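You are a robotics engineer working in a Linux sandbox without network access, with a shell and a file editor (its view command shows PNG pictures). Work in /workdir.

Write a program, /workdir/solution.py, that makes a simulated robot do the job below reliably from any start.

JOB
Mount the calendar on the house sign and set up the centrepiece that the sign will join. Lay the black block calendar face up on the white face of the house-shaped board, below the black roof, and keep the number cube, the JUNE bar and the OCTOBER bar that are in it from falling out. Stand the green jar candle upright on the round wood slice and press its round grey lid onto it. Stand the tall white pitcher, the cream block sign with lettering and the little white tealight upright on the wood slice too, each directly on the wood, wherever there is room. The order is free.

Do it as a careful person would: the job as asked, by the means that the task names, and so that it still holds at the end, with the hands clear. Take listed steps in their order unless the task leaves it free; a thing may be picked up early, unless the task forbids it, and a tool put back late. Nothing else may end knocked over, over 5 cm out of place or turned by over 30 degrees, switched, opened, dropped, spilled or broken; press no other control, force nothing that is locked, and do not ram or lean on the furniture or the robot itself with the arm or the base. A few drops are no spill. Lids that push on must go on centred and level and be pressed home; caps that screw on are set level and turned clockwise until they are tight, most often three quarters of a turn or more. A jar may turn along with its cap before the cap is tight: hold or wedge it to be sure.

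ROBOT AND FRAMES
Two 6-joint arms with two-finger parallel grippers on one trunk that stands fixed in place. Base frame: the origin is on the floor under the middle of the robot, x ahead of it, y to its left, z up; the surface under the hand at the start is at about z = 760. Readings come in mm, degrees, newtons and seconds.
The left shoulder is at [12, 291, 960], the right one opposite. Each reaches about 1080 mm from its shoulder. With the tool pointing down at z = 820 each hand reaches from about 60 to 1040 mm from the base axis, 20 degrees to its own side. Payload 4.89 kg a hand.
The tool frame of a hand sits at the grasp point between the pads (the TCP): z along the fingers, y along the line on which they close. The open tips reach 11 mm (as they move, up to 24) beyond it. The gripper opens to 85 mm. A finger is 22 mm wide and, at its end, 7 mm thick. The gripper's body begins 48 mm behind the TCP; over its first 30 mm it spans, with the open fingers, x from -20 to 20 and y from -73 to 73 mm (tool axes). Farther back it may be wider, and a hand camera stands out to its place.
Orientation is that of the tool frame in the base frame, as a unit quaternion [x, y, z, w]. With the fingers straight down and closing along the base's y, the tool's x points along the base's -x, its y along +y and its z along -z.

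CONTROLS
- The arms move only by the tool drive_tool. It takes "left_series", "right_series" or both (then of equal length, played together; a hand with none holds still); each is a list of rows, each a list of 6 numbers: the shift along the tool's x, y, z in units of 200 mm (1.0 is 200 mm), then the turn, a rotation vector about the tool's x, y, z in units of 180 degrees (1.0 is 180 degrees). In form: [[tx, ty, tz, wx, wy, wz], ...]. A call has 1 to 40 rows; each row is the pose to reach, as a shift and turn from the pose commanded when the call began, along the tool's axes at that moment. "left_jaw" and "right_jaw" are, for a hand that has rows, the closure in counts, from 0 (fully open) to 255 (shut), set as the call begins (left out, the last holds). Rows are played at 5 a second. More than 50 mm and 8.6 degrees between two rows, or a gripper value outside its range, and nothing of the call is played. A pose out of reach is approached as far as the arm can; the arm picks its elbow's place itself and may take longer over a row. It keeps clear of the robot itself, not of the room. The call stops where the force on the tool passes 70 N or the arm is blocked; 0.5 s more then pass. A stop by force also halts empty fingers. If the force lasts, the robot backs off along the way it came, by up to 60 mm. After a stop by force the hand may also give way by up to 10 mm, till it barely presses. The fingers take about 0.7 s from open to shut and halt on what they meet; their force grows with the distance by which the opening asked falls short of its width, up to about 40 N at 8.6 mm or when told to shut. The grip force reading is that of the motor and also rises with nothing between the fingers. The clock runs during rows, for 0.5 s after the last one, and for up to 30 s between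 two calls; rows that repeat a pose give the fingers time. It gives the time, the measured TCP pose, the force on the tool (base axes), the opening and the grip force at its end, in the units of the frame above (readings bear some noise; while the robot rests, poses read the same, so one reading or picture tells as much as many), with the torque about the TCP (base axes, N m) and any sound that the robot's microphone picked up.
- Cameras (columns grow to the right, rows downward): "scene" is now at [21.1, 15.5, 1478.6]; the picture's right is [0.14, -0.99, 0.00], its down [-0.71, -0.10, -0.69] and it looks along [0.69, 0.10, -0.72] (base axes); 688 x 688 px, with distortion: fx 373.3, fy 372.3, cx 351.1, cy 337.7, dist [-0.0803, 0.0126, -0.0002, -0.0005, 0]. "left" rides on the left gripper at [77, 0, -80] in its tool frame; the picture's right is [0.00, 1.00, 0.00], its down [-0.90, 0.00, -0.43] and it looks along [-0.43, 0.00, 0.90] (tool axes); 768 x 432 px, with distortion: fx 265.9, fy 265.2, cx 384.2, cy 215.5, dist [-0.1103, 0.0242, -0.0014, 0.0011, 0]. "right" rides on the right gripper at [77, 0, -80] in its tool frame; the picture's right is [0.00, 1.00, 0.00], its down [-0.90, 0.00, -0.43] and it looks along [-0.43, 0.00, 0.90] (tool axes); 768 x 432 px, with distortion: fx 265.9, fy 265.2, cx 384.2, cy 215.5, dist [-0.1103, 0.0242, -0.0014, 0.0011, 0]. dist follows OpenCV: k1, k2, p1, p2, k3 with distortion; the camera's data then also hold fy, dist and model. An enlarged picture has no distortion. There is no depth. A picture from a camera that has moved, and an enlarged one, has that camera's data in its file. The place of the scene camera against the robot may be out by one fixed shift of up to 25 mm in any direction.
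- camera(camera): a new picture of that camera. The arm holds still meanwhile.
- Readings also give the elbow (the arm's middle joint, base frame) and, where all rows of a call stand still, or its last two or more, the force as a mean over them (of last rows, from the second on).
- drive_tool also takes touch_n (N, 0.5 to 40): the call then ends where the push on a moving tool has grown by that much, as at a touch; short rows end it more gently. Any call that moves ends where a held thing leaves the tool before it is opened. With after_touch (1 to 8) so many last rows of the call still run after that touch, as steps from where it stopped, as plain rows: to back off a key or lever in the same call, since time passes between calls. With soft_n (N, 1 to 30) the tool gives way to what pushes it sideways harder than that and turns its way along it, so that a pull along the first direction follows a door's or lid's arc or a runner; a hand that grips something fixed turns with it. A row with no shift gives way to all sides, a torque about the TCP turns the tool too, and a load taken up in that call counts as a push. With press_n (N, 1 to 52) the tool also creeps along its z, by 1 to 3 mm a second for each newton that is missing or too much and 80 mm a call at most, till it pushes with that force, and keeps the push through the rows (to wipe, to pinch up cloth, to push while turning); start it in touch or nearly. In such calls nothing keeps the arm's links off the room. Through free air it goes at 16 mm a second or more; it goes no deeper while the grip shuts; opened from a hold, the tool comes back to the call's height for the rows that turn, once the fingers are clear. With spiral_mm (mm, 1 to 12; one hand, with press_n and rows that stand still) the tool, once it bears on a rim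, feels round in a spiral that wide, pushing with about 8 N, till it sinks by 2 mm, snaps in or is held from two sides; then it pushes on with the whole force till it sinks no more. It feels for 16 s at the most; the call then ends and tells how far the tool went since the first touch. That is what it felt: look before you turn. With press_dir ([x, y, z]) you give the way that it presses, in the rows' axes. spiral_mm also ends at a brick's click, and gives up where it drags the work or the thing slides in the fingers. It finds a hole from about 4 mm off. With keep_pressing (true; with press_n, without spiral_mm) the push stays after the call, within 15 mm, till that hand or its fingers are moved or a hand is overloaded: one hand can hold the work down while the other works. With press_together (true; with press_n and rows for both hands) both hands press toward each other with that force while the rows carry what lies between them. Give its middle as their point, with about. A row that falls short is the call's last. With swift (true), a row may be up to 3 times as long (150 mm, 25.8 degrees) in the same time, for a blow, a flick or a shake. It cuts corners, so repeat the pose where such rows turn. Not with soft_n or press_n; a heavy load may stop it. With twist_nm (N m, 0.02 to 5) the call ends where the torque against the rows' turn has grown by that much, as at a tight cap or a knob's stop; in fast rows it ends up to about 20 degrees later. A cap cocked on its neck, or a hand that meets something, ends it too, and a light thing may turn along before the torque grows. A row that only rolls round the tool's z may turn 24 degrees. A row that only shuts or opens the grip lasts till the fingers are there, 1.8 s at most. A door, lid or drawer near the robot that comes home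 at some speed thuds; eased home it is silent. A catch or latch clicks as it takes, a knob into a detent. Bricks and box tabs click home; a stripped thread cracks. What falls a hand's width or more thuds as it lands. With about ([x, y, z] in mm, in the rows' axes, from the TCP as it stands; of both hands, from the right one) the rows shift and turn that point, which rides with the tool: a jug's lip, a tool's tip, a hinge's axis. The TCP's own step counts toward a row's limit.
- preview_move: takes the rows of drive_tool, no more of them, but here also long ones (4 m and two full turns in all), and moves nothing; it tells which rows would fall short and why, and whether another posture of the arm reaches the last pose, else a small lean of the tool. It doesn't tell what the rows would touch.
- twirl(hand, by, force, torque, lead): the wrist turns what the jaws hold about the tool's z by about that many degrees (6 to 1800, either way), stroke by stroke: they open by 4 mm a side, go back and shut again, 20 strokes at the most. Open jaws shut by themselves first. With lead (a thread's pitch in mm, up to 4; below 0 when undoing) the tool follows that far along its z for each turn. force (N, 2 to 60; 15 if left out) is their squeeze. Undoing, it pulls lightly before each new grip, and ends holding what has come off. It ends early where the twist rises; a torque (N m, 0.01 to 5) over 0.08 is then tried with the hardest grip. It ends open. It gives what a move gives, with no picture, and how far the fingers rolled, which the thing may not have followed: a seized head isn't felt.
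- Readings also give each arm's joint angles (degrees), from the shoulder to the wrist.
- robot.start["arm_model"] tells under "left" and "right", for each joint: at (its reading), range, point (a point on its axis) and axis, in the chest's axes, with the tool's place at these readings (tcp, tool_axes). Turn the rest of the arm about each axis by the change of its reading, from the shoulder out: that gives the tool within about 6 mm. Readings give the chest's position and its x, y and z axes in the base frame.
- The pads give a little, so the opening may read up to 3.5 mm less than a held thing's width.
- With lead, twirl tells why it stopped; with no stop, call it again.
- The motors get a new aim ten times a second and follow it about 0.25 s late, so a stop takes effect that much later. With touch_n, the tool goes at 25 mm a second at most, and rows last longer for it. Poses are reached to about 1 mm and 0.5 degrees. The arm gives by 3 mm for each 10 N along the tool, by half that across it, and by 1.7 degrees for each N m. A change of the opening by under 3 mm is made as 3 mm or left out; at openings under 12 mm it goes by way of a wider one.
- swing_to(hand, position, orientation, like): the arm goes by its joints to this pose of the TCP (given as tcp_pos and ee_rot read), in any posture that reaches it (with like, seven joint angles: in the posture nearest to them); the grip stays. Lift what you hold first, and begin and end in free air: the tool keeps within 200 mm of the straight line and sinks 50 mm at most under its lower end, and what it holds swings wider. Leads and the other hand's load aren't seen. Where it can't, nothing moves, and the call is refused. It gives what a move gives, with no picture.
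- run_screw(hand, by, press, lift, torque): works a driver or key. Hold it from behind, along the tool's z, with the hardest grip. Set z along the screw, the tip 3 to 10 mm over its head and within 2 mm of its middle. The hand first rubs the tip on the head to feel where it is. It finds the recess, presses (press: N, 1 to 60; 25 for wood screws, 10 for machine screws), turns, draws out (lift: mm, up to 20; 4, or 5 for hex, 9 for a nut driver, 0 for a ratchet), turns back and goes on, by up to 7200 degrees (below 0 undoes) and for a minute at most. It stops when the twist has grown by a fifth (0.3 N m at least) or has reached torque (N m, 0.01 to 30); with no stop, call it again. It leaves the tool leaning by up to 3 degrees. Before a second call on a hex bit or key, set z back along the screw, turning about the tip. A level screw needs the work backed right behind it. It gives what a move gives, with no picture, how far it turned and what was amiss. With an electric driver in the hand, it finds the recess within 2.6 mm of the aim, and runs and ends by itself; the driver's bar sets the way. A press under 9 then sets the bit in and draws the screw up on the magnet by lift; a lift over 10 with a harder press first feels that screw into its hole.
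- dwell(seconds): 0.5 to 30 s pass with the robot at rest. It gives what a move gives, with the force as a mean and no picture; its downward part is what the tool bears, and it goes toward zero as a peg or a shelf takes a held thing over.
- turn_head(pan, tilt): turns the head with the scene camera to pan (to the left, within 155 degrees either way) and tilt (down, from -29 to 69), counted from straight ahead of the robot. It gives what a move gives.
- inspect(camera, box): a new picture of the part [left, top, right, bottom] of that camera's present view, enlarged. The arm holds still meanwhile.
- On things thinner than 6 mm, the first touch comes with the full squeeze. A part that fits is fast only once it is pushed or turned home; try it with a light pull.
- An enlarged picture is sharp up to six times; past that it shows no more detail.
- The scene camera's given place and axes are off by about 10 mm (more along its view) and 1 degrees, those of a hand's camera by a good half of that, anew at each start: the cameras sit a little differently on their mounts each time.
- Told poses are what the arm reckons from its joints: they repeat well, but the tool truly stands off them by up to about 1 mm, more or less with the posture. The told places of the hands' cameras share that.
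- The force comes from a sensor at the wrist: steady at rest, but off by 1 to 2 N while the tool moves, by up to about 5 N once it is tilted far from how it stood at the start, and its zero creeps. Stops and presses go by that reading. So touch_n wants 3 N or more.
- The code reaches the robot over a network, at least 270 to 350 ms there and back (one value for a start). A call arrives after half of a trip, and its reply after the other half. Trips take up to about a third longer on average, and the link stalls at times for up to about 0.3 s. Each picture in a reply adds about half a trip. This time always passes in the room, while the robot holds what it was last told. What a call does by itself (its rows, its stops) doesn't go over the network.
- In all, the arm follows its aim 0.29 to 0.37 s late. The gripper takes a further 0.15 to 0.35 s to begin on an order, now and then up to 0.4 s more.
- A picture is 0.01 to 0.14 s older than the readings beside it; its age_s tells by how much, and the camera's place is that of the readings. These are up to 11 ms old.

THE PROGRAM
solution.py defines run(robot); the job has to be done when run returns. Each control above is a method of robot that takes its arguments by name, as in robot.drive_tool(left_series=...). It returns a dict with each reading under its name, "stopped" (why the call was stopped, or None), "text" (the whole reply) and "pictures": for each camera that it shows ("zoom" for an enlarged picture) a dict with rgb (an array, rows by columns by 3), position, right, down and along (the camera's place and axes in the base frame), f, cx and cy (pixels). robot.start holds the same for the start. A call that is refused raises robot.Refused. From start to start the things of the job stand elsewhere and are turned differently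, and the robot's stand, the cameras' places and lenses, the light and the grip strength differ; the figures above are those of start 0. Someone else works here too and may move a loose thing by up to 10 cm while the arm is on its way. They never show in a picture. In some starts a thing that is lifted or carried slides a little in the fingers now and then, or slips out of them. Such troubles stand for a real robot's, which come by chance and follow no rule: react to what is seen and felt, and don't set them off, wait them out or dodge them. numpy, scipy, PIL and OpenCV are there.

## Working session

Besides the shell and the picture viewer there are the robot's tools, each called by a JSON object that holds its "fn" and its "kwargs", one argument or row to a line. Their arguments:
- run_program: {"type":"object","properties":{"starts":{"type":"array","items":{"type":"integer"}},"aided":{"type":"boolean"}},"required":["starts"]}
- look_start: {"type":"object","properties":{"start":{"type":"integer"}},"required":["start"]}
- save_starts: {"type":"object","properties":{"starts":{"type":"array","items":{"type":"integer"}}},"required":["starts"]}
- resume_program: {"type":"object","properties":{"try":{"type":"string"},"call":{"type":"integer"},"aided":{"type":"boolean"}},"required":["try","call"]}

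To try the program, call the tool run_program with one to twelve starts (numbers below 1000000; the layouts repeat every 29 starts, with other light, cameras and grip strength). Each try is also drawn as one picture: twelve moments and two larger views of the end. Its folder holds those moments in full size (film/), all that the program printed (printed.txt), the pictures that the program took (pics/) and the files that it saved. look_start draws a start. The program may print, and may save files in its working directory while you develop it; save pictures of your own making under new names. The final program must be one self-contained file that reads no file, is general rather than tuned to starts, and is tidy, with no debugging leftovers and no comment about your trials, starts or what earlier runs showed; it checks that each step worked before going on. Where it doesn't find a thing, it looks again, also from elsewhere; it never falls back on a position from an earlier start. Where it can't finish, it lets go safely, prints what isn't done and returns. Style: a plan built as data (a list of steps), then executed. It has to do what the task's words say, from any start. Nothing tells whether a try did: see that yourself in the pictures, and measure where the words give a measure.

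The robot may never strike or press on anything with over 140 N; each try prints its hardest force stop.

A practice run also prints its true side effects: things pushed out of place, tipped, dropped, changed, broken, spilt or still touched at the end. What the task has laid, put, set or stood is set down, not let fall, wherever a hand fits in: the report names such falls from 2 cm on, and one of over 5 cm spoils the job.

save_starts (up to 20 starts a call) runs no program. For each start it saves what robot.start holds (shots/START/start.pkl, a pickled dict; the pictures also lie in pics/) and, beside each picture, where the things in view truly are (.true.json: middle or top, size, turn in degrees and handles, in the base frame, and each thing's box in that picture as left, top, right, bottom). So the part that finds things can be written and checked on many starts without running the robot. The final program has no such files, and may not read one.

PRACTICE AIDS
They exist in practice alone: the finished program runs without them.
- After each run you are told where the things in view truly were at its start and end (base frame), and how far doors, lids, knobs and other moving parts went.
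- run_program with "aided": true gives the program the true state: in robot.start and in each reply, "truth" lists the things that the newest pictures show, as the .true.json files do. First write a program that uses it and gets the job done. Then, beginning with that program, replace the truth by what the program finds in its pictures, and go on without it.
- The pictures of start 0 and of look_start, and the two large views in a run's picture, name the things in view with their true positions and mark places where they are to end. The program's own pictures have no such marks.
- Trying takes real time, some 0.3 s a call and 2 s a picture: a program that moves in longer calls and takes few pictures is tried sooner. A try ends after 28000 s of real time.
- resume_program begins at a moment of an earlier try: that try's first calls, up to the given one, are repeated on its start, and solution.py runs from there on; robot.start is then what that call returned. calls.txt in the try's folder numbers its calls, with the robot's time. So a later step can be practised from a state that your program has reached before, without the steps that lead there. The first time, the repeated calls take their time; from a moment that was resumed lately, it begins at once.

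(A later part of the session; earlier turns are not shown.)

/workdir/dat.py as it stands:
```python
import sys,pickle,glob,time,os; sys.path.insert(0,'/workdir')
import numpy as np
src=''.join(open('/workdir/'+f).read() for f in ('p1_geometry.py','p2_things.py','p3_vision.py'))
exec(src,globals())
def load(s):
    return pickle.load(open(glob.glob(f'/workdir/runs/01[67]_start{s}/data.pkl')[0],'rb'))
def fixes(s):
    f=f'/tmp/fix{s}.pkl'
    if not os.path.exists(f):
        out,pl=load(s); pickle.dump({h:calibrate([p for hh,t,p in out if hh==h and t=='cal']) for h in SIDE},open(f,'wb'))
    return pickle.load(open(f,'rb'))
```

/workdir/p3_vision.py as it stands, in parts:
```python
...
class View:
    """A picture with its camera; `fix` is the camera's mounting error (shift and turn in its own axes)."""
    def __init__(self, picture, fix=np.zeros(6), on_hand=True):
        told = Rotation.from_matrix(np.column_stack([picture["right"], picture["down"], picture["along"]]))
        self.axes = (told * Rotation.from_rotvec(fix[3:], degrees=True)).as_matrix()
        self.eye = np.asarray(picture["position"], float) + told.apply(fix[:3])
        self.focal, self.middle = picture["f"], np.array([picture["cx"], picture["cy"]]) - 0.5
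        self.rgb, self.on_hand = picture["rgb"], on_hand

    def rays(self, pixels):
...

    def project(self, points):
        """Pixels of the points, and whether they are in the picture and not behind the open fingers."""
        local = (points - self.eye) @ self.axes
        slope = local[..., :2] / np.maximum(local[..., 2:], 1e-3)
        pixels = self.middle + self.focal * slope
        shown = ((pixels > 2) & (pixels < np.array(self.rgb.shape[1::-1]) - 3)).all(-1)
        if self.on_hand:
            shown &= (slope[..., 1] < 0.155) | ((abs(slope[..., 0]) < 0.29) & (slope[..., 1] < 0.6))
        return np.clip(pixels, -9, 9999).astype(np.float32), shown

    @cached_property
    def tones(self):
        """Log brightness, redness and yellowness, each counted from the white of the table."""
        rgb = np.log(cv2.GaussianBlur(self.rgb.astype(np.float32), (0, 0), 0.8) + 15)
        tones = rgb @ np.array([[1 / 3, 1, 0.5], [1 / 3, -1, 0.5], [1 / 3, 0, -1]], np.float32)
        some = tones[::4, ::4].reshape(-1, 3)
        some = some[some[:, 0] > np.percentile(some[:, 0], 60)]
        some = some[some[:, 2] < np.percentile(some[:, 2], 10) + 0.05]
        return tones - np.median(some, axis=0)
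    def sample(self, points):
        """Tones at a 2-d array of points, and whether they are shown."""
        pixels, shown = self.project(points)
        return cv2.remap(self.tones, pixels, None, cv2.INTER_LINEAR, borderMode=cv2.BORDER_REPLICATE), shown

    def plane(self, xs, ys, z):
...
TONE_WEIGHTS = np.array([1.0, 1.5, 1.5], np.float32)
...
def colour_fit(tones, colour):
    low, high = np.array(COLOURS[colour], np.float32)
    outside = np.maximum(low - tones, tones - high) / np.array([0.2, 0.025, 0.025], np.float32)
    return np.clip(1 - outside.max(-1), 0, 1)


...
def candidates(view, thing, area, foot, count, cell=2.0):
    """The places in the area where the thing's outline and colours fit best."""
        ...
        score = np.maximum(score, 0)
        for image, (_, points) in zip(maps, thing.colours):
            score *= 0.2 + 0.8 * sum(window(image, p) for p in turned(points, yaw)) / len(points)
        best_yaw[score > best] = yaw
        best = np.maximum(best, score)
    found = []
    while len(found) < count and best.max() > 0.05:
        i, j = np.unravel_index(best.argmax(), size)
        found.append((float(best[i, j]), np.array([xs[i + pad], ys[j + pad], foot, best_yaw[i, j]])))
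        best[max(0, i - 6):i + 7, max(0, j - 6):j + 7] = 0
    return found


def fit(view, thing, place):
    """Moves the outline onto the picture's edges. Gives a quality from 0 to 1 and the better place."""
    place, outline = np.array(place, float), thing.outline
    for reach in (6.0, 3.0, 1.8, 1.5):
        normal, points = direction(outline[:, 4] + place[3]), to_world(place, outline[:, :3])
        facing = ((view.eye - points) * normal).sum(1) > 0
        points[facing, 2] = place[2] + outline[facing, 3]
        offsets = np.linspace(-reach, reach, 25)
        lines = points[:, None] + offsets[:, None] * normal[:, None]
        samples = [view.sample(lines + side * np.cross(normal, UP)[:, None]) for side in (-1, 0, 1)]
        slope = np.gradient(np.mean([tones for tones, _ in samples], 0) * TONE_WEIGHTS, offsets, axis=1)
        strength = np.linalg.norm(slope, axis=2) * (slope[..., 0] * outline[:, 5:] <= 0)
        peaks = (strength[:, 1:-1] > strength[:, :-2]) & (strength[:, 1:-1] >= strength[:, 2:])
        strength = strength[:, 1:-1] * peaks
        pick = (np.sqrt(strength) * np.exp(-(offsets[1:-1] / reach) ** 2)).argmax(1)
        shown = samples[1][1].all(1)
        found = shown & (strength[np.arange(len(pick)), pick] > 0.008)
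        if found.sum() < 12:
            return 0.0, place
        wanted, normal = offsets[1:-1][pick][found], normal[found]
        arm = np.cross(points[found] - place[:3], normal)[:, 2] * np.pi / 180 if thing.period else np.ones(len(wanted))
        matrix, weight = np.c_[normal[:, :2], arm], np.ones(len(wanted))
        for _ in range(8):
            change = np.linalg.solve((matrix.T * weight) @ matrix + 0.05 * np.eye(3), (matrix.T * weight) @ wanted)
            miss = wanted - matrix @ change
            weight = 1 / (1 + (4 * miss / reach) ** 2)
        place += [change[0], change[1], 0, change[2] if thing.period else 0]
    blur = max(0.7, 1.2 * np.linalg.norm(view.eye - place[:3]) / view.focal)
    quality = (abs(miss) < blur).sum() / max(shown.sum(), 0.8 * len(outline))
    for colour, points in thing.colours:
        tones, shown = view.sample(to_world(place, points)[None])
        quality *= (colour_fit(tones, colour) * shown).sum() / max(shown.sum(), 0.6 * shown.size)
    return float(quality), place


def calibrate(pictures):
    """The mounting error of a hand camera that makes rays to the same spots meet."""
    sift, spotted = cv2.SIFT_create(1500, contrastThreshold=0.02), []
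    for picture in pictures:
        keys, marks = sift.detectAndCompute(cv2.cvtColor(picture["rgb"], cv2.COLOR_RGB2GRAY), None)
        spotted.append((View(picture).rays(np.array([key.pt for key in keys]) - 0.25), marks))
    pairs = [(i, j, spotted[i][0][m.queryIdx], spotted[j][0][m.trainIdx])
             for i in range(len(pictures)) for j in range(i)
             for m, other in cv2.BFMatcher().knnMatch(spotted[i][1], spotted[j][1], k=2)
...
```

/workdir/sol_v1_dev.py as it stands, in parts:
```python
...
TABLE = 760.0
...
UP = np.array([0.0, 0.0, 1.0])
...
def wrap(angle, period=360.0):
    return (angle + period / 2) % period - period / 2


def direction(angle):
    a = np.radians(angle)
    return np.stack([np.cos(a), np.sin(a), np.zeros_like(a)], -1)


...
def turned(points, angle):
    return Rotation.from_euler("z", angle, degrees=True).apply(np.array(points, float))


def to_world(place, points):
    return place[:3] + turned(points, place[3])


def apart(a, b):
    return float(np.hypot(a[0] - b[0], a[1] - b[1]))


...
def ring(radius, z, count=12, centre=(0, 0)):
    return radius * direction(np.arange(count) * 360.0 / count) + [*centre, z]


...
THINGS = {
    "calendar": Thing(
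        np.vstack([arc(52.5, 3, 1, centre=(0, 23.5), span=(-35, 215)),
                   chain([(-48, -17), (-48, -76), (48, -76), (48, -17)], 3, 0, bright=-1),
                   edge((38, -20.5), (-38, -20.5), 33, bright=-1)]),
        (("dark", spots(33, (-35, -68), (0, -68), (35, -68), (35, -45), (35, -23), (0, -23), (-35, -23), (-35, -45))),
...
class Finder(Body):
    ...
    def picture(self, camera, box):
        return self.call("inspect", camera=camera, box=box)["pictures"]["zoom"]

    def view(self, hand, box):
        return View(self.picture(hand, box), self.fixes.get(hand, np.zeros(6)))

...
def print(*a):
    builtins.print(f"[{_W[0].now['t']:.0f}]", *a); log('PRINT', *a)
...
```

```bash
cd /workdir; python3 - <<'E'
s=open('p3_vision.py').read()
s=s.replace('''        self.rgb, self.on_hand = picture["rgb"], on_hand
''','''        self.rgb = picture["rgb"]
        rows, columns = np.indices(self.rgb.shape[:2])
        right, down = (columns - self.middle[0]) / self.focal, (rows - self.middle[1]) / self.focal
        past_fingers = (down < 0.155) | ((abs(right) < 0.29) & (down < 0.6))
        self.clear = (past_fingers | (not on_hand)).astype(np.uint8)
''')
a=s.index('    def project('); b=s.index('    @cached_property')
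s=s[:a]+'''    def project(self, points):
        local = (points - self.eye) @ self.axes
        pixels = self.middle + self.focal * local[..., :2] / np.maximum(local[..., 2:], 1e-3)
        return np.clip(pixels, -9999, 9999).astype(np.float32)

    def hide(self, cylinders):
        for x, y, top, radius in cylinders:
            rims = np.vstack([ring(radius, z, 16, (x, y)) for z in (TABLE, top)])
            cv2.fillConvexPoly(self.clear, cv2.convexHull(self.project(rims).astype(np.int32)), 0)

'''+s[b:]
s=s.replace('''        pixels, shown = self.project(points)
        return cv2.remap(self.tones, pixels, None, cv2.INTER_LINEAR, borderMode=cv2.BORDER_REPLICATE), shown
''','''        pixels = self.project(points)
        return (cv2.remap(self.tones, pixels, None, cv2.INTER_LINEAR, borderMode=cv2.BORDER_REPLICATE),
                cv2.remap(self.clear, pixels, None, cv2.INTER_NEAREST) > 0)
''')
a=s.index('def fit('); b=s.index('def calibrate(')
s=s[:a]+'''def fit(view, thing, place):
    """Moves the outline onto the picture's edges. Gives how well the thing then matches (0 to 1) and its place."""
    place, outline = np.array(place, float), thing.outline
    for reach in (6.0, 3.0, 1.8, 1.5):
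        normal, points = direction(outline[:, 4] + place[3]), to_world(place, outline[:, :3])
        facing = ((view.eye - points) * normal).sum(1) > 0
        points[facing, 2] = place[2] + outline[facing, 3]
        offsets = np.linspace(-reach, reach, 25)
        lines = points[:, None] + offsets[:, None] * normal[:, None]
        (before, _), (middle, shown), (after, _) = (view.sample(lines + side * np.cross(normal, UP)[:, None])
                                                    for side in (-1, 0, 1))
        slope = np.gradient((before + middle + after) / 3 * TONE_WEIGHTS, offsets, axis=1)
        across = np.linalg.norm(slope, axis=2) * (slope[..., 0] * outline[:, 5:] <= 0)
        along = np.linalg.norm((after - before) / 2 * TONE_WEIGHTS, axis=2)
        peaks = np.pad((across[:, 1:-1] > across[:, :-2]) & (across[:, 1:-1] >= across[:, 2:]), ((0, 0), (1, 1)))
        pick = np.arange(len(outline)), (np.sqrt(across) * peaks * np.exp(-(offsets / reach) ** 2)).argmax(1)
        shown = shown.all(1)
        found = shown & peaks[pick] & (across[pick] > 0.008)
        if found.sum() < 12:
            return 0.0, place
        wanted, normal = offsets[pick[1]][found], normal[found]
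        arm = np.cross(points[found] - place[:3], normal)[:, 2] * np.pi / 180 if thing.period else np.ones(len(wanted))
        matrix, weight = np.c_[normal[:, :2], arm], np.ones(len(wanted))
        for _ in range(8):
            change = np.linalg.solve((matrix.T * weight) @ matrix + 0.05 * np.eye(3), (matrix.T * weight) @ wanted)
            miss = wanted - matrix @ change
            weight = 1 / (1 + (4 * miss / reach) ** 2)
        place += [change[0], change[1], 0, change[2] if thing.period else 0]
    blur = max(0.8, 1.2 * np.linalg.norm(view.eye - place[:3]) / view.focal)
    across, along = across[pick][found] ** 2, along[pick][found] ** 2
    clarity = np.maximum(across - along, 0) / (across + along + 0.012 ** 2)
    match = clarity[abs(miss) < blur].sum() / max(shown.sum(), 0.6 * len(outline))
    for colour, points in thing.colours:
        tones, shown = view.sample(to_world(place, points)[None])
        match *= (colour_fit(tones, colour) * shown).sum() / max(shown.sum(), 0.5 * shown.size)
    return float(match), place


'''+s[b:]
s=s.replace('''        found.append((float(best[i, j]), np.array([xs[i + pad], ys[j + pad], foot, best_yaw[i, j]])))''','''        found.append((float(best[i, j]), np.array([xs[i + pad], ys[j + pad], foot, best_yaw[i, j]])))''')
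open('p3_vision.py','w').write(s)
E
cat > /tmp/t7.py <<'E'
from dat import *
np.set_printoptions(precision=2,suppress=True,linewidth=220)
names=sys.argv[2:] or list(THINGS)
G={n:[] for n in names}; B={n:[] for n in names}; E={n:[] for n in names}
for s in range(int(sys.argv[1]),12,2):
    out,pl=load(s); F=fixes(s); pl['pitcher'][:3]=to_world(pl['pitcher'],[0,1.6,0])
    for k,(h,t,p) in enumerate(out):
        if h=='scene' or t=='cal': continue
        v=View(p,F[h]); r=v.axes@np.array([0,-0.37,1.]); c=v.eye+r*(780-v.eye[2])/r[2]; d=v.eye[2]-760
        area=c[:2]+np.array([[-1,-1],[1,1]])*min(220,0.7*d)
        for n in names:
            th=THINGS[n]
            if n in('slice','house') and t not in (n,'calendar'): continue
            best=(0,None)
            for sc,pp in candidates(v,th,area,760,3):
                q,pp=fit(v,th,pp); ok=apart(pp,pl[n])<5 and (not th.period or abs(wrap(pp[3]-pl[n][3],th.period))<6)
                rel=(pp-pl['slice'])[:2]
                if ok: best=max(best,(q,pp),key=lambda x:x[0])
                else: B[n].append((round(q,2),round(sc,2),s,k,t,rel.round().tolist(),round(apart(pp,pl[n]))))
            if t==n:
                G[n].append(round(best[0],2))
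                if best[0]: E[n].append(np.r_[turned((best[1]-pl[n])[:3],-pl[n][3])[:2],wrap(best[1][3]-pl[n][3],th.period or 1e-9)])
for n in names:
    print(n,'true',sorted(G[n]),'err',np.mean(E[n],0),np.std(E[n],0))
    print('    far ',*sorted([b for b in B[n] if b[-1]>=25],reverse=True)[:2])
    print('    near',*sorted([b for b in B[n] if b[-1]<25],reverse=True)[:2])
E
time (python3 /tmp/t7.py 0 > /tmp/o0 & python3 /tmp/t7.py 1 > /tmp/o1; wait); cat /tmp/o0 /tmp/o1
```

```text
calendar true [0.72, 0.73, 0.79, 0.8, 0.81, 0.92] err [-0.06  0.11 -0.93] [0.7  0.55 0.37]
    far  (0.55, 0.42, 4, 11, 'calendar', [260.0, 142.0], 91) (0.5, 0.31, 6, 11, 'calendar', [287.0, -15.0], 93)
    near (0.57, 0.31, 4, 20, 'house', [321.0, 72.0], 7) (0.49, 0.31, 6, 20, 'house', [290.0, 75.0], 5)
house true [0.79, 0.79, 0.8, 0.81, 0.94, 0.95] err [ 0.34 -0.79 -0.79] [0.39 0.98 0.04]
    far  (0.14, 0.18, 2, 11, 'calendar', [409.0, 22.0], 144) (0.05, 0.17, 10, 11, 'calendar', [361.0, 86.0], 194)
    near (0.41, 0.26, 4, 11, 'calendar', [345.0, -115.0], 8) (0.4, 0.33, 2, 11, 'calendar', [346.0, -102.0], 5)
slice true [0.92, 0.92, 0.94, 0.94, 0.94, 0.95] err [ 0.02 -0.01 -0.38] [0.56 0.74 0.11]
    far  (0.02, 0.08, 2, 11, 'calendar', [419.0, 119.0], 435) (0.02, 0.05, 6, 11, 'calendar', [491.0, 123.0], 506)
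    near (0.37, 0.62, 6, 10, 'slice', [-0.0, -13.0], 13) (0.37, 0.61, 4, 10, 'slice', [2.0, -13.0], 14)
jar true [1.0, 1.0, 1.0, 1.0, 1.0, 1.0] err [ 0.2  -0.18 -0.  ] [0.52 0.39 0.  ]
    far  (0.26, 0.29, 10, 10, 'slice', [19.0, -233.0], 29) (0.22, 0.22, 8, 21, 'tealight', [25.0, -281.0], 28)
    near (0.35, 0.22, 8, 21, 'tealight', [24.0, -264.0], 11) (0.32, 0.39, 0, 22, 'sign', [28.0, -276.0], 16)
lid true [0.91, 0.94, 0.95, 0.96, 0.97, 0.98] err [ 0.39 -0.22 -0.  ] [0.39 0.27 0.  ]
    far  (0.44, 0.41, 2, 24, 'sign', [196.0, -559.0], 428) (0.44, 0.29, 8, 22, 'jar', [144.0, -454.0], 320)
    near (0.62, 0.4, 6, 22, 'jar', [-99.0, -261.0], 11) (0.61, 0.25, 0, 22, 'sign', [-101.0, -266.0], 11)
sign true [0.96, 0.97, 0.97, 0.97, 0.97, 0.98] err [ 0.07 -0.08 -0.08] [0.26 0.74 0.24]
    far  (0.67, 0.26, 8, 22, 'jar', [-83.0, -455.0], 43) (0.62, 0.29, 8, 21, 'tealight', [-81.0, -498.0], 27)
    near (0.68, 0.51, 0, 22, 'sign', [28.0, -397.0], 17) (0.66, 0.47, 8, 24, 'sign', [-106.0, -504.0], 13)
tealight true [0.75, 0.78, 0.89, 0.9, 0.92, 0.93] err [ 0.45  0.52 -0.  ] [0.63 0.7  0.  ]
    far  (0.47, 0.25, 8, 23, 'lid', [-135.0, -397.0], 143) (0.45, 0.37, 0, 22, 'sign', [-33.0, -278.0], 161)
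    near (0.68, 0.46, 4, 22, 'jar', [199.0, -92.0], 10) (0.64, 0.46, 4, 11, 'calendar', [209.0, -78.0], 10)
pitcher true [0.86, 0.86, 0.87, 0.89, 0.93, 0.94] err [ 0.19 -0.51  0.02] [0.81 0.52 0.43]
    far  (0.2, 0.12, 8, 10, 'slice', [-0.0, 139.0], 166) (0.19, 0.14, 6, 10, 'slice', [-2.0, -97.0], 459)
    near (0.34, 0.26, 4, 12, 'pitcher', [-118.0, 288.0], 14) (0.3, 0.25, 6, 12, 'pitcher', [-109.0, 337.0], 13)
calendar true [0.71, 0.77, 0.78, 0.78, 0.79, 0.81] err [-0.61 -0.06 -0.98] [0.51 0.44 0.53]
    far  (0.58, 0.41, 11, 11, 'calendar', [313.0, 198.0], 93) (0.53, 0.38, 7, 11, 'calendar', [258.0, 154.0], 92)
    near (0.57, 0.43, 9, 20, 'house', [320.0, 77.0], 14) (0.47, 0.22, 1, 18, 'house', [325.0, 76.0], 7)
house true [0.76, 0.78, 0.8, 0.8, 0.91, 0.92] err [ 0.23 -0.72 -0.78] [0.52 0.65 0.07]
    far  (0.13, 0.21, 11, 11, 'calendar', [290.0, 249.0], 360) (0.09, 0.17, 11, 11, 'calendar', [362.0, 235.0], 343)
    near (0.31, 0.38, 7, 11, 'calendar', [346.0, -96.0], 11) (0.27, 0.37, 5, 20, 'house', [342.0, -95.0], 13)
slice true [0.87, 0.91, 0.92, 0.92, 0.93, 0.95] err [-0.15  0.17 -0.37] [0.52 0.63 0.04]
    far  (0.02, 0.05, 11, 11, 'calendar', [296.0, 27.0], 297) (0.02, 0.05, 5, 11, 'calendar', [413.0, 31.0], 414)
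    near (0.38, 0.6, 5, 10, 'slice', [1.0, -10.0], 10) (0.36, 0.66, 1, 9, 'slice', [1.0, -14.0], 14)
jar true [1.0, 1.0, 1.0, 1.0, 1.0, 1.0] err [-0.07 -0.21 -0.  ] [0.51 0.34 0.  ]
    far  (0.25, 0.33, 5, 24, 'sign', [7.0, -328.0], 26) (0.18, 0.23, 1, 22, 'sign', [16.0, -294.0], 36)
    near (0.38, 0.27, 1, 22, 'sign', [29.0, -271.0], 11) (0.32, 0.34, 5, 24, 'sign', [20.0, -322.0], 15)
lid true [0.91, 0.95, 0.95, 0.95, 0.96, 0.98] err [ 0.31  0.18 -0.  ] [0.42 0.3  0.  ]
    far  (0.4, 0.25, 1, 22, 'sign', [148.0, -459.0], 325) (0.34, 0.35, 1, 20, 'jar', [146.0, -459.0], 325)
    near (0.75, 0.35, 1, 22, 'sign', [-101.0, -265.0], 10) (0.67, 0.3, 7, 22, 'jar', [-98.0, -262.0], 12)
sign true [0.95, 0.96, 0.97, 0.97, 0.97, 0.97] err [-0.45 -0.5  -0.02] [0.33 0.28 0.43]
    far  (0.6, 0.24, 1, 20, 'jar', [-21.0, -447.0], 26) (0.52, 0.28, 1, 20, 'jar', [-11.0, -443.0], 29)
    near (0.87, 0.58, 11, 22, 'jar', [-44.0, -441.0], 5) (0.87, 0.42, 11, 22, 'jar', [-60.0, -448.0], 12)
tealight true [0.85, 0.89, 0.9, 0.91, 0.94, 0.95] err [ 0.08 -0.2  -0.  ] [0.52 0.62 0.  ]
    far  (0.59, 0.3, 11, 10, 'slice', [152.0, -193.0], 26) (0.49, 0.24, 5, 23, 'lid', [-70.0, -369.0], 239)
    near (0.56, 0.38, 9, 10, 'slice', [112.0, -198.0], 11) (0.5, 0.39, 5, 21, 'tealight', [104.0, -195.0], 15)
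pitcher true [0.8, 0.83, 0.88, 0.88, 0.91, 0.91] err [-0.42  0.54  0.56] [0.74 0.54 0.47]
    far  (0.19, 0.12, 11, 10, 'slice', [13.0, 128.0], 202) (0.17, 0.14, 1, 9, 'slice', [-11.0, -104.0], 537)
    near (0.38, 0.28, 5, 12, 'pitcher', [-8.0, 471.0], 14) (0.34, 0.3, 3, 12, 'pitcher', [-17.0, 491.0], 15)
real	0m53.878s
user	1m45.424s
sys	0m0.398s
```

```bash
cd /workdir && ls && wc -l p?_*.py && cat p1_geometry.py p2_things.py
```

```text
D.pkl
__pycache__
build.sh
collect.py.txt
dat.py
dev.py
grid.py
lib.py
mont.py
p1_geometry.py
p2_things.py
p3_vision.py
p4_motion.py
p5_finding.py
p6_handling.py
p7_plan.py
pics
pics.py
plan_sim.py
runs
shots
sol_v1_dev.py
solution.py
start0
tr.py
vis.py
  162 p1_geometry.py
  138 p2_things.py
  182 p3_vision.py
  115 p4_motion.py
  139 p5_finding.py
  281 p6_handling.py
   75 p7_plan.py
 1092 total
"""Lays the block calendar on the house sign and sets up the centrepiece on the wood slice.

The head camera points out where things are; the hand cameras, calibrated at the start, measure them.
A hand pose is [x, y, z, heading, tilt, lean] and a thing's place is [x, y, z of its foot, yaw], in mm and degrees.
"""
from collections import Counter
from dataclasses import dataclass
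from functools import cached_property
from itertools import product
from typing import Callable

import cv2
import numpy as np
from scipy.optimize import least_squares
from scipy.spatial.transform import Rotation

TABLE = 760.0
OPEN = 85.0
SIDE = {"left": 1, "right": -1}
UP = np.array([0.0, 0.0, 1.0])
FINGERS_DOWN = np.diag([-1.0, 1.0, -1.0])
HAND_CAMERA = np.array([77.0, 0.0, -80.0])
WORK_AREA = np.array([[370.0, -780.0], [1170.0, 740.0]])


class Trouble(Exception):
    """Something did not go as planned; the step may be tried again."""


class Blocked(Trouble):
    """The step cannot be done as things stand; other steps may change that."""


# ---------------------------------------------------------------- geometry

def wrap(angle, period=360.0):
    return (angle + period / 2) % period - period / 2


def direction(angle):
    a = np.radians(angle)
    return np.stack([np.cos(a), np.sin(a), np.zeros_like(a)], -1)


def bearing(vector):
    return np.degrees(np.arctan2(vector[..., 1], vector[..., 0]))


def turned(points, angle):
    return Rotation.from_euler("z", angle, degrees=True).apply(np.array(points, float))


def to_world(place, points):
    return place[:3] + turned(points, place[3])


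def apart(a, b):
    return float(np.hypot(a[0] - b[0], a[1] - b[1]))


def tool_axes(pose):
    angles = np.asarray(pose)[..., 3:] * [1, -1, 1]
    return Rotation.from_euler("ZYX", angles, degrees=True).as_matrix() @ FINGERS_DOWN


def raised(pose, height):
    return pose + [0, 0, height, 0, 0, 0]


def at_height(pose, z):
    return raised(pose, z - pose[2])


def backed(pose, distance):
    """The pose drawn back along the fingers."""
    return pose - np.r_[distance * tool_axes(pose)[:, 2], 0, 0, 0]


def tip_reach(opening):
    """How far the finger tips stand out beyond the TCP."""
    return np.sqrt(57.0 ** 2 - (opening / 2 - 6) ** 2) - 33


def resample(waypoints, step, turn, ease=False):
    """Poses along the waypoints, at most a step and a turn apart. Each waypoint may hold several hands' poses."""
    poses = [np.asarray(waypoints[0], float)]
    for a, b in zip(waypoints, waypoints[1:]):
        shift = np.linalg.norm((b - a)[..., :3], axis=-1).max()
        twist = np.abs((b - a)[..., 3:]).sum(-1).max()
        count = max(shift / step, twist / turn, 0.5)
        shares = np.linspace(0, 1, int(np.ceil(count * (1.5 if ease else 1))) + 1)[1:]
        poses += [a + (b - a) * (s * s * (3 - 2 * s) if ease else s) for s in shares]
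    return np.array(poses)


def gap(across, above):
    """Signed distance from an upright cylinder, from the gaps to its side and to its top."""
    return np.where((across > 0) & (above > 0), np.hypot(across, above), np.maximum(across, above))


def hand_balls(opening):
    """Balls (x, y, z, radius) in tool axes that cover the hand; the first eight are the finger tips."""
    half, tip = opening / 2, tip_reach(opening)
    balls = [(x, s * (half + 3), z, 5) for x, s, z in product((-7, 7), (-1, 1), (tip - 4, tip - 16))]
    for s in (-1, 1):
        balls += [(0, s * (half + 8), tip - 34, 15), (0, s * (half / 2 + 35), tip - 55, 17), (0, s * 54, -78, 18)]
    balls += [(0, 0, -68, 22), (85, 0, -96, 21), (-44, 0, -98, 21)]
    return np.array(balls + [(0, 0, z, 43) for z in (-120, -160, -200, -242, -275)], float)


class Arm:
    """Closed-form posture of one arm, to tell what it reaches and what it would brush."""

    def __init__(self, model, chest):
        point, axis = np.array(model["point"]) + chest, np.array(model["axis"])
        left = axis[1]
        hand = np.array(model["tcp"]) + chest - point[5]
        self.base = point[0]
        self.upper_offset, self.fore_offset, self.hand_offset = (point[[1, 3, 5]] - self.base) @ left
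        self.upper = np.linalg.norm(np.cross(point[3] - point[1], left))
        self.fore = np.linalg.norm(point[4] - point[3])
        self.wrist = abs(hand @ axis[5])
        self.tool = abs(hand @ axis[6])

    def outward(self, point):
        """The heading at which the wrist is in the middle of its range over this point."""
        d = np.asarray(point)[..., :2] - self.base[:2]
        return bearing(d) - np.degrees(np.arcsin(np.clip(self.hand_offset / np.linalg.norm(d, axis=-1), -1, 1)))

    def unwound(self, pose):
        middle = self.outward(pose)
        return np.r_[pose[:3], middle + wrap(pose[3] - middle), pose[4:]]

    def posture(self, poses, opening):
        """For each pose: whether it is in easy reach, and balls that cover the hand and the arm."""
        poses = np.atleast_2d(poses)
        axes = tool_axes(poses)
        knuckle = poses[:, :3] - self.tool * axes[:, :, 2]
        heading = self.outward(knuckle)
        out, left = direction(heading), direction(heading + 90)
        link = np.cross(axes[:, :, 2], left)
        link /= np.linalg.norm(link, axis=1, keepdims=True)
        wrist = knuckle - self.wrist * link
        far, high = ((wrist - self.base) * out).sum(1), wrist[:, 2] - self.base[2]
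        span = np.hypot(far, high)
        spread = (span ** 2 + self.upper ** 2 - self.fore ** 2) / (2 * span * self.upper)
        lift = np.arctan2(high, far) + np.arccos(np.clip(spread, -1, 1))
        elbow = self.base + self.upper * (out * np.cos(lift)[:, None] + UP * np.sin(lift)[:, None])
        roll = np.degrees(np.arccos(np.clip(-(axes[:, :, 0] * link).sum(1), -1, 1)))
        reached = (span < self.upper + self.fore - 8) & (far > 150) & (roll < 163) & (abs(poses[:, 3] - heading) < 180)
        fore_end = wrist + (self.fore_offset - self.hand_offset) * left
        links = [(self.base + self.upper_offset * left, elbow + self.upper_offset * left, 60, 8),
                 (elbow + self.fore_offset * left, fore_end, 50, 10),
                 (fore_end + 0.3 * (fore_end - wrist), wrist, 46, 5),
                 (wrist - 30 * link, knuckle, 46, 4)]
        hand = hand_balls(opening)
        centres = [poses[:, None, :3] + np.einsum("nij,kj->nki", axes, hand[:, :3])]
        centres += [np.linspace(a, b, count, axis=1) for a, b, _, count in links]
        radii = np.concatenate([hand[:, 3]] + [np.full(count, radius) for _, _, radius, count in links])
        return reached, np.concatenate(centres, 1), radii


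# ---------------------------------------------------------------- the things

def edge(start, end, top, near=None, bright=0):
    """Outline points with the thing on their left: x, y, z, z where seen from outside, normal, inner brightness."""
    start, end = np.array(start, float), np.array(end, float)
    count = max(2, int(np.linalg.norm(end - start) / 3))
    xy = np.linspace(start, end, 2 * count + 1)[1::2]
    return np.c_[xy, np.tile([top, top if near is None else near, bearing(end - start) - 90, bright], (count, 1))]


def chain(corners, *heights, **look):
    return np.vstack([edge(a, b, *heights, **look) for a, b in zip(corners, corners[1:])])


def arc(radius, top, near=None, bright=0, centre=(0, 0), span=(0, 360)):
    count = max(48, int(np.radians(span[1] - span[0]) * radius / 3))
    angles = np.linspace(*span, 2 * count + 1)[1::2]
    heights = np.tile([top, top if near is None else near], (count, 1))
    return np.c_[centre + radius * direction(angles)[:, :2], heights, angles, np.full(count, bright)]


def ring(radius, z, count=12, centre=(0, 0)):
    return radius * direction(np.arange(count) * 360.0 / count) + [*centre, z]


def spots(z, *xy):
    return np.array([(x, y, z) for x, y in xy], float)


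@dataclass(frozen=True)
class Thing:
    outline: np.ndarray
    colours: tuple      # (colour, points that show it)
    body: tuple         # upright cylinders: x, y, radius, height
    period: float = 0   # the turn after which it looks the same; 0 if it is round

    @property
    def height(self):
        return max(part[3] for part in self.body)

    @property
    def radius(self):
        return np.hypot(*self.outline[:, :2].T).max()


SLICE_RIM = (166, 170, 172, 169, 165, 163, 161, 160, 163, 161, 159, 157, 154, 156, 158, 164, 168, 168,
             165, 165, 162, 166, 168, 169, 164, 160, 157, 153, 154, 158, 162, 162, 162, 161, 160, 165)
THINGS = {
    "calendar": Thing(
        np.vstack([arc(52.5, 3, 1, centre=(0, 23.5), span=(-35, 215)),
                   chain([(-48, -17), (-48, -76), (48, -76), (48, -17)], 3, 0, bright=-1),
                   edge((38, -20.5), (-38, -20.5), 33, bright=-1)]),
        (("dark", spots(33, (-35, -68), (0, -68), (35, -68), (35, -45), (35, -23), (0, -23), (-35, -23), (-35, -45))),
         ("pale", ring(36, 3, centre=(0, 23.5))[:7])),
        ((-18, -46, 33, 34), (18, -46, 33, 34), (0, 23.5, 53, 3)), 360),
    "house": Thing(
        np.vstack([chain([(-56.5, 72), (-56.5, -78.5), (56.5, -78.5), (56.5, 72)], 5, bright=1),
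                   chain([(57, 79), (0, 134.5), (-57, 79)], 8, bright=1),
                   chain([(30, 127), (0, 156), (-62, 96)], 8, bright=-1)]),
        (("dark", spots(8, *[(s * x, 145 - x) for s in (-1, 1) for x in (5, 20, 35, 50)], (39, 140))),
         ("pale", spots(5, (-30, 90), (0, 115), (30, 90)))),
        ((0, -25, 75, 5), (0, 75, 75, 8)), 360),
    "slice": Thing(
        chain([SLICE_RIM[k % 36] * direction(10.0 * k)[:2] for k in range(37)], 25, bright=1),
        (("sapwood", ring(146, 25, 36)),),
        ((0, 0, 174, 25),), 360),
    "jar": Thing(
        np.vstack([arc(50, 88), arc(46, 88)]),
        (("green", ring(48, 88, 24)),),
        ((0, 0, 51, 88),)),
    "lid": Thing(
        arc(50.5, 12, 8),
        (("grey", np.vstack([ring(20, 14), ring(40, 14)])),),
        ((0, 0, 51, 14),)),
    "sign": Thing(
        chain([(-62.5, -12.5), (62.5, -12.5), (62.5, 12.5), (-62.5, 12.5), (-62.5, -12.5)], 75),
        (("cream", spots(75, *product(range(-55, 56, 22), (-7, 7)))),),
        tuple((x, 0, 16, 75) for x in (-52, -31, -10, 10, 31, 52)), 180),
    "tealight": Thing(
        arc(19, 17),
        (("wax", ring(11, 16, 8)),),
        ((0, 0, 19, 20),)),
    "pitcher": Thing(
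        np.vstack([arc(47, 255, span=(-25, 205)),
                   chain([(-40, -25), (-27, -42), (-7, -60)], 257), chain([(7, -60), (27, -42), (40, -25)], 257),
                   edge((6, 64), (6, 94), 205), edge((-6, 94), (-6, 64), 205)]),
        (("enamel", ring(44, 255, 16)),),
        ((0, 0, 62, 110), (0, 0, 56, 180), (0, 0, 49, 260), (0, -45, 20, 260), (0, 65, 16, 240), (0, 90, 16, 240)),
        360),
}


def body(name, place):
    """The thing's cylinders in the base frame: x, y, z of the top, radius."""
    parts = np.array(THINGS[name].body, float)
    return np.c_[to_world(place, parts[:, [0, 1, 3]]), parts[:, 2]]


def spare_room(name, place, obstacles):
    parts = body(name, place)
    across = np.linalg.norm(parts[:, None, :2] - obstacles[:, :2], axis=-1) - obstacles[:, 3] - parts[:, 3:]
    return float(gap(across, place[2] - obstacles[:, 2]).min())


@dataclass(frozen=True)
class Grip:
    pose: tuple      # of the hand, in the thing's own frame
    wide: float      # the opening to go in and out with
    squeeze: float   # the opening asked for
    width: float     # what lies between the pads

    def pose_at(self, place):
        return np.r_[to_world(place, self.pose[:3]), place[3] + self.pose[3], self.pose[4:]]

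    def place_of(self, pose):
        yaw = pose[3] - self.pose[3]
        return np.r_[pose[:3] - turned(self.pose[:3], yaw), yaw]


def pinch(x, y, tips, heading, tilt, wide, squeeze, width):
    """The grip with the ends of the pads on both sides of (x, y) and their lowest corner at the height `tips`."""
    reach, (cos, sin, _) = tip_reach(width), direction(float(tilt))
    tcp = [x, y, tips + reach * cos + 11 * abs(sin)] - direction(float(heading)) * (reach - 10) * sin
    return Grip((*tcp, heading, tilt, 0), wide, squeeze, width)


GRIPS = {
    "calendar": [pinch(0, -46, 9, heading, tilt, wide, 0, width)
                 for heading, wide, width in ((0, 72, 51), (180, 72, 51), (90, OPEN, 76), (-90, OPEN, 76))
                 for tilt in (-40, -30, -20, 0, 10, 20, 25, 30, 35, 40)],
    "jar": [pinch(0, 48 * side, 65.5, 0, 0, 30, 0, 5) for side in (-1, 1)],
    "sign": [pinch(0, 0, tips, heading, tilt, 46, 0, 25) for tips, heading, tilt in product((35, 53), (0, 180), (0, 15))],
    "tealight": [pinch(0, 0, 4, 0, tilt, 54, 32, 38) for tilt in (0, 15, 30)],
    "pitcher": [Grip((45 * side, 0, 245, 90 * way, 0, 6 * side * way), 40, 0, 7)
                for side, way in product((-1, 1), repeat=2)],
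}
```

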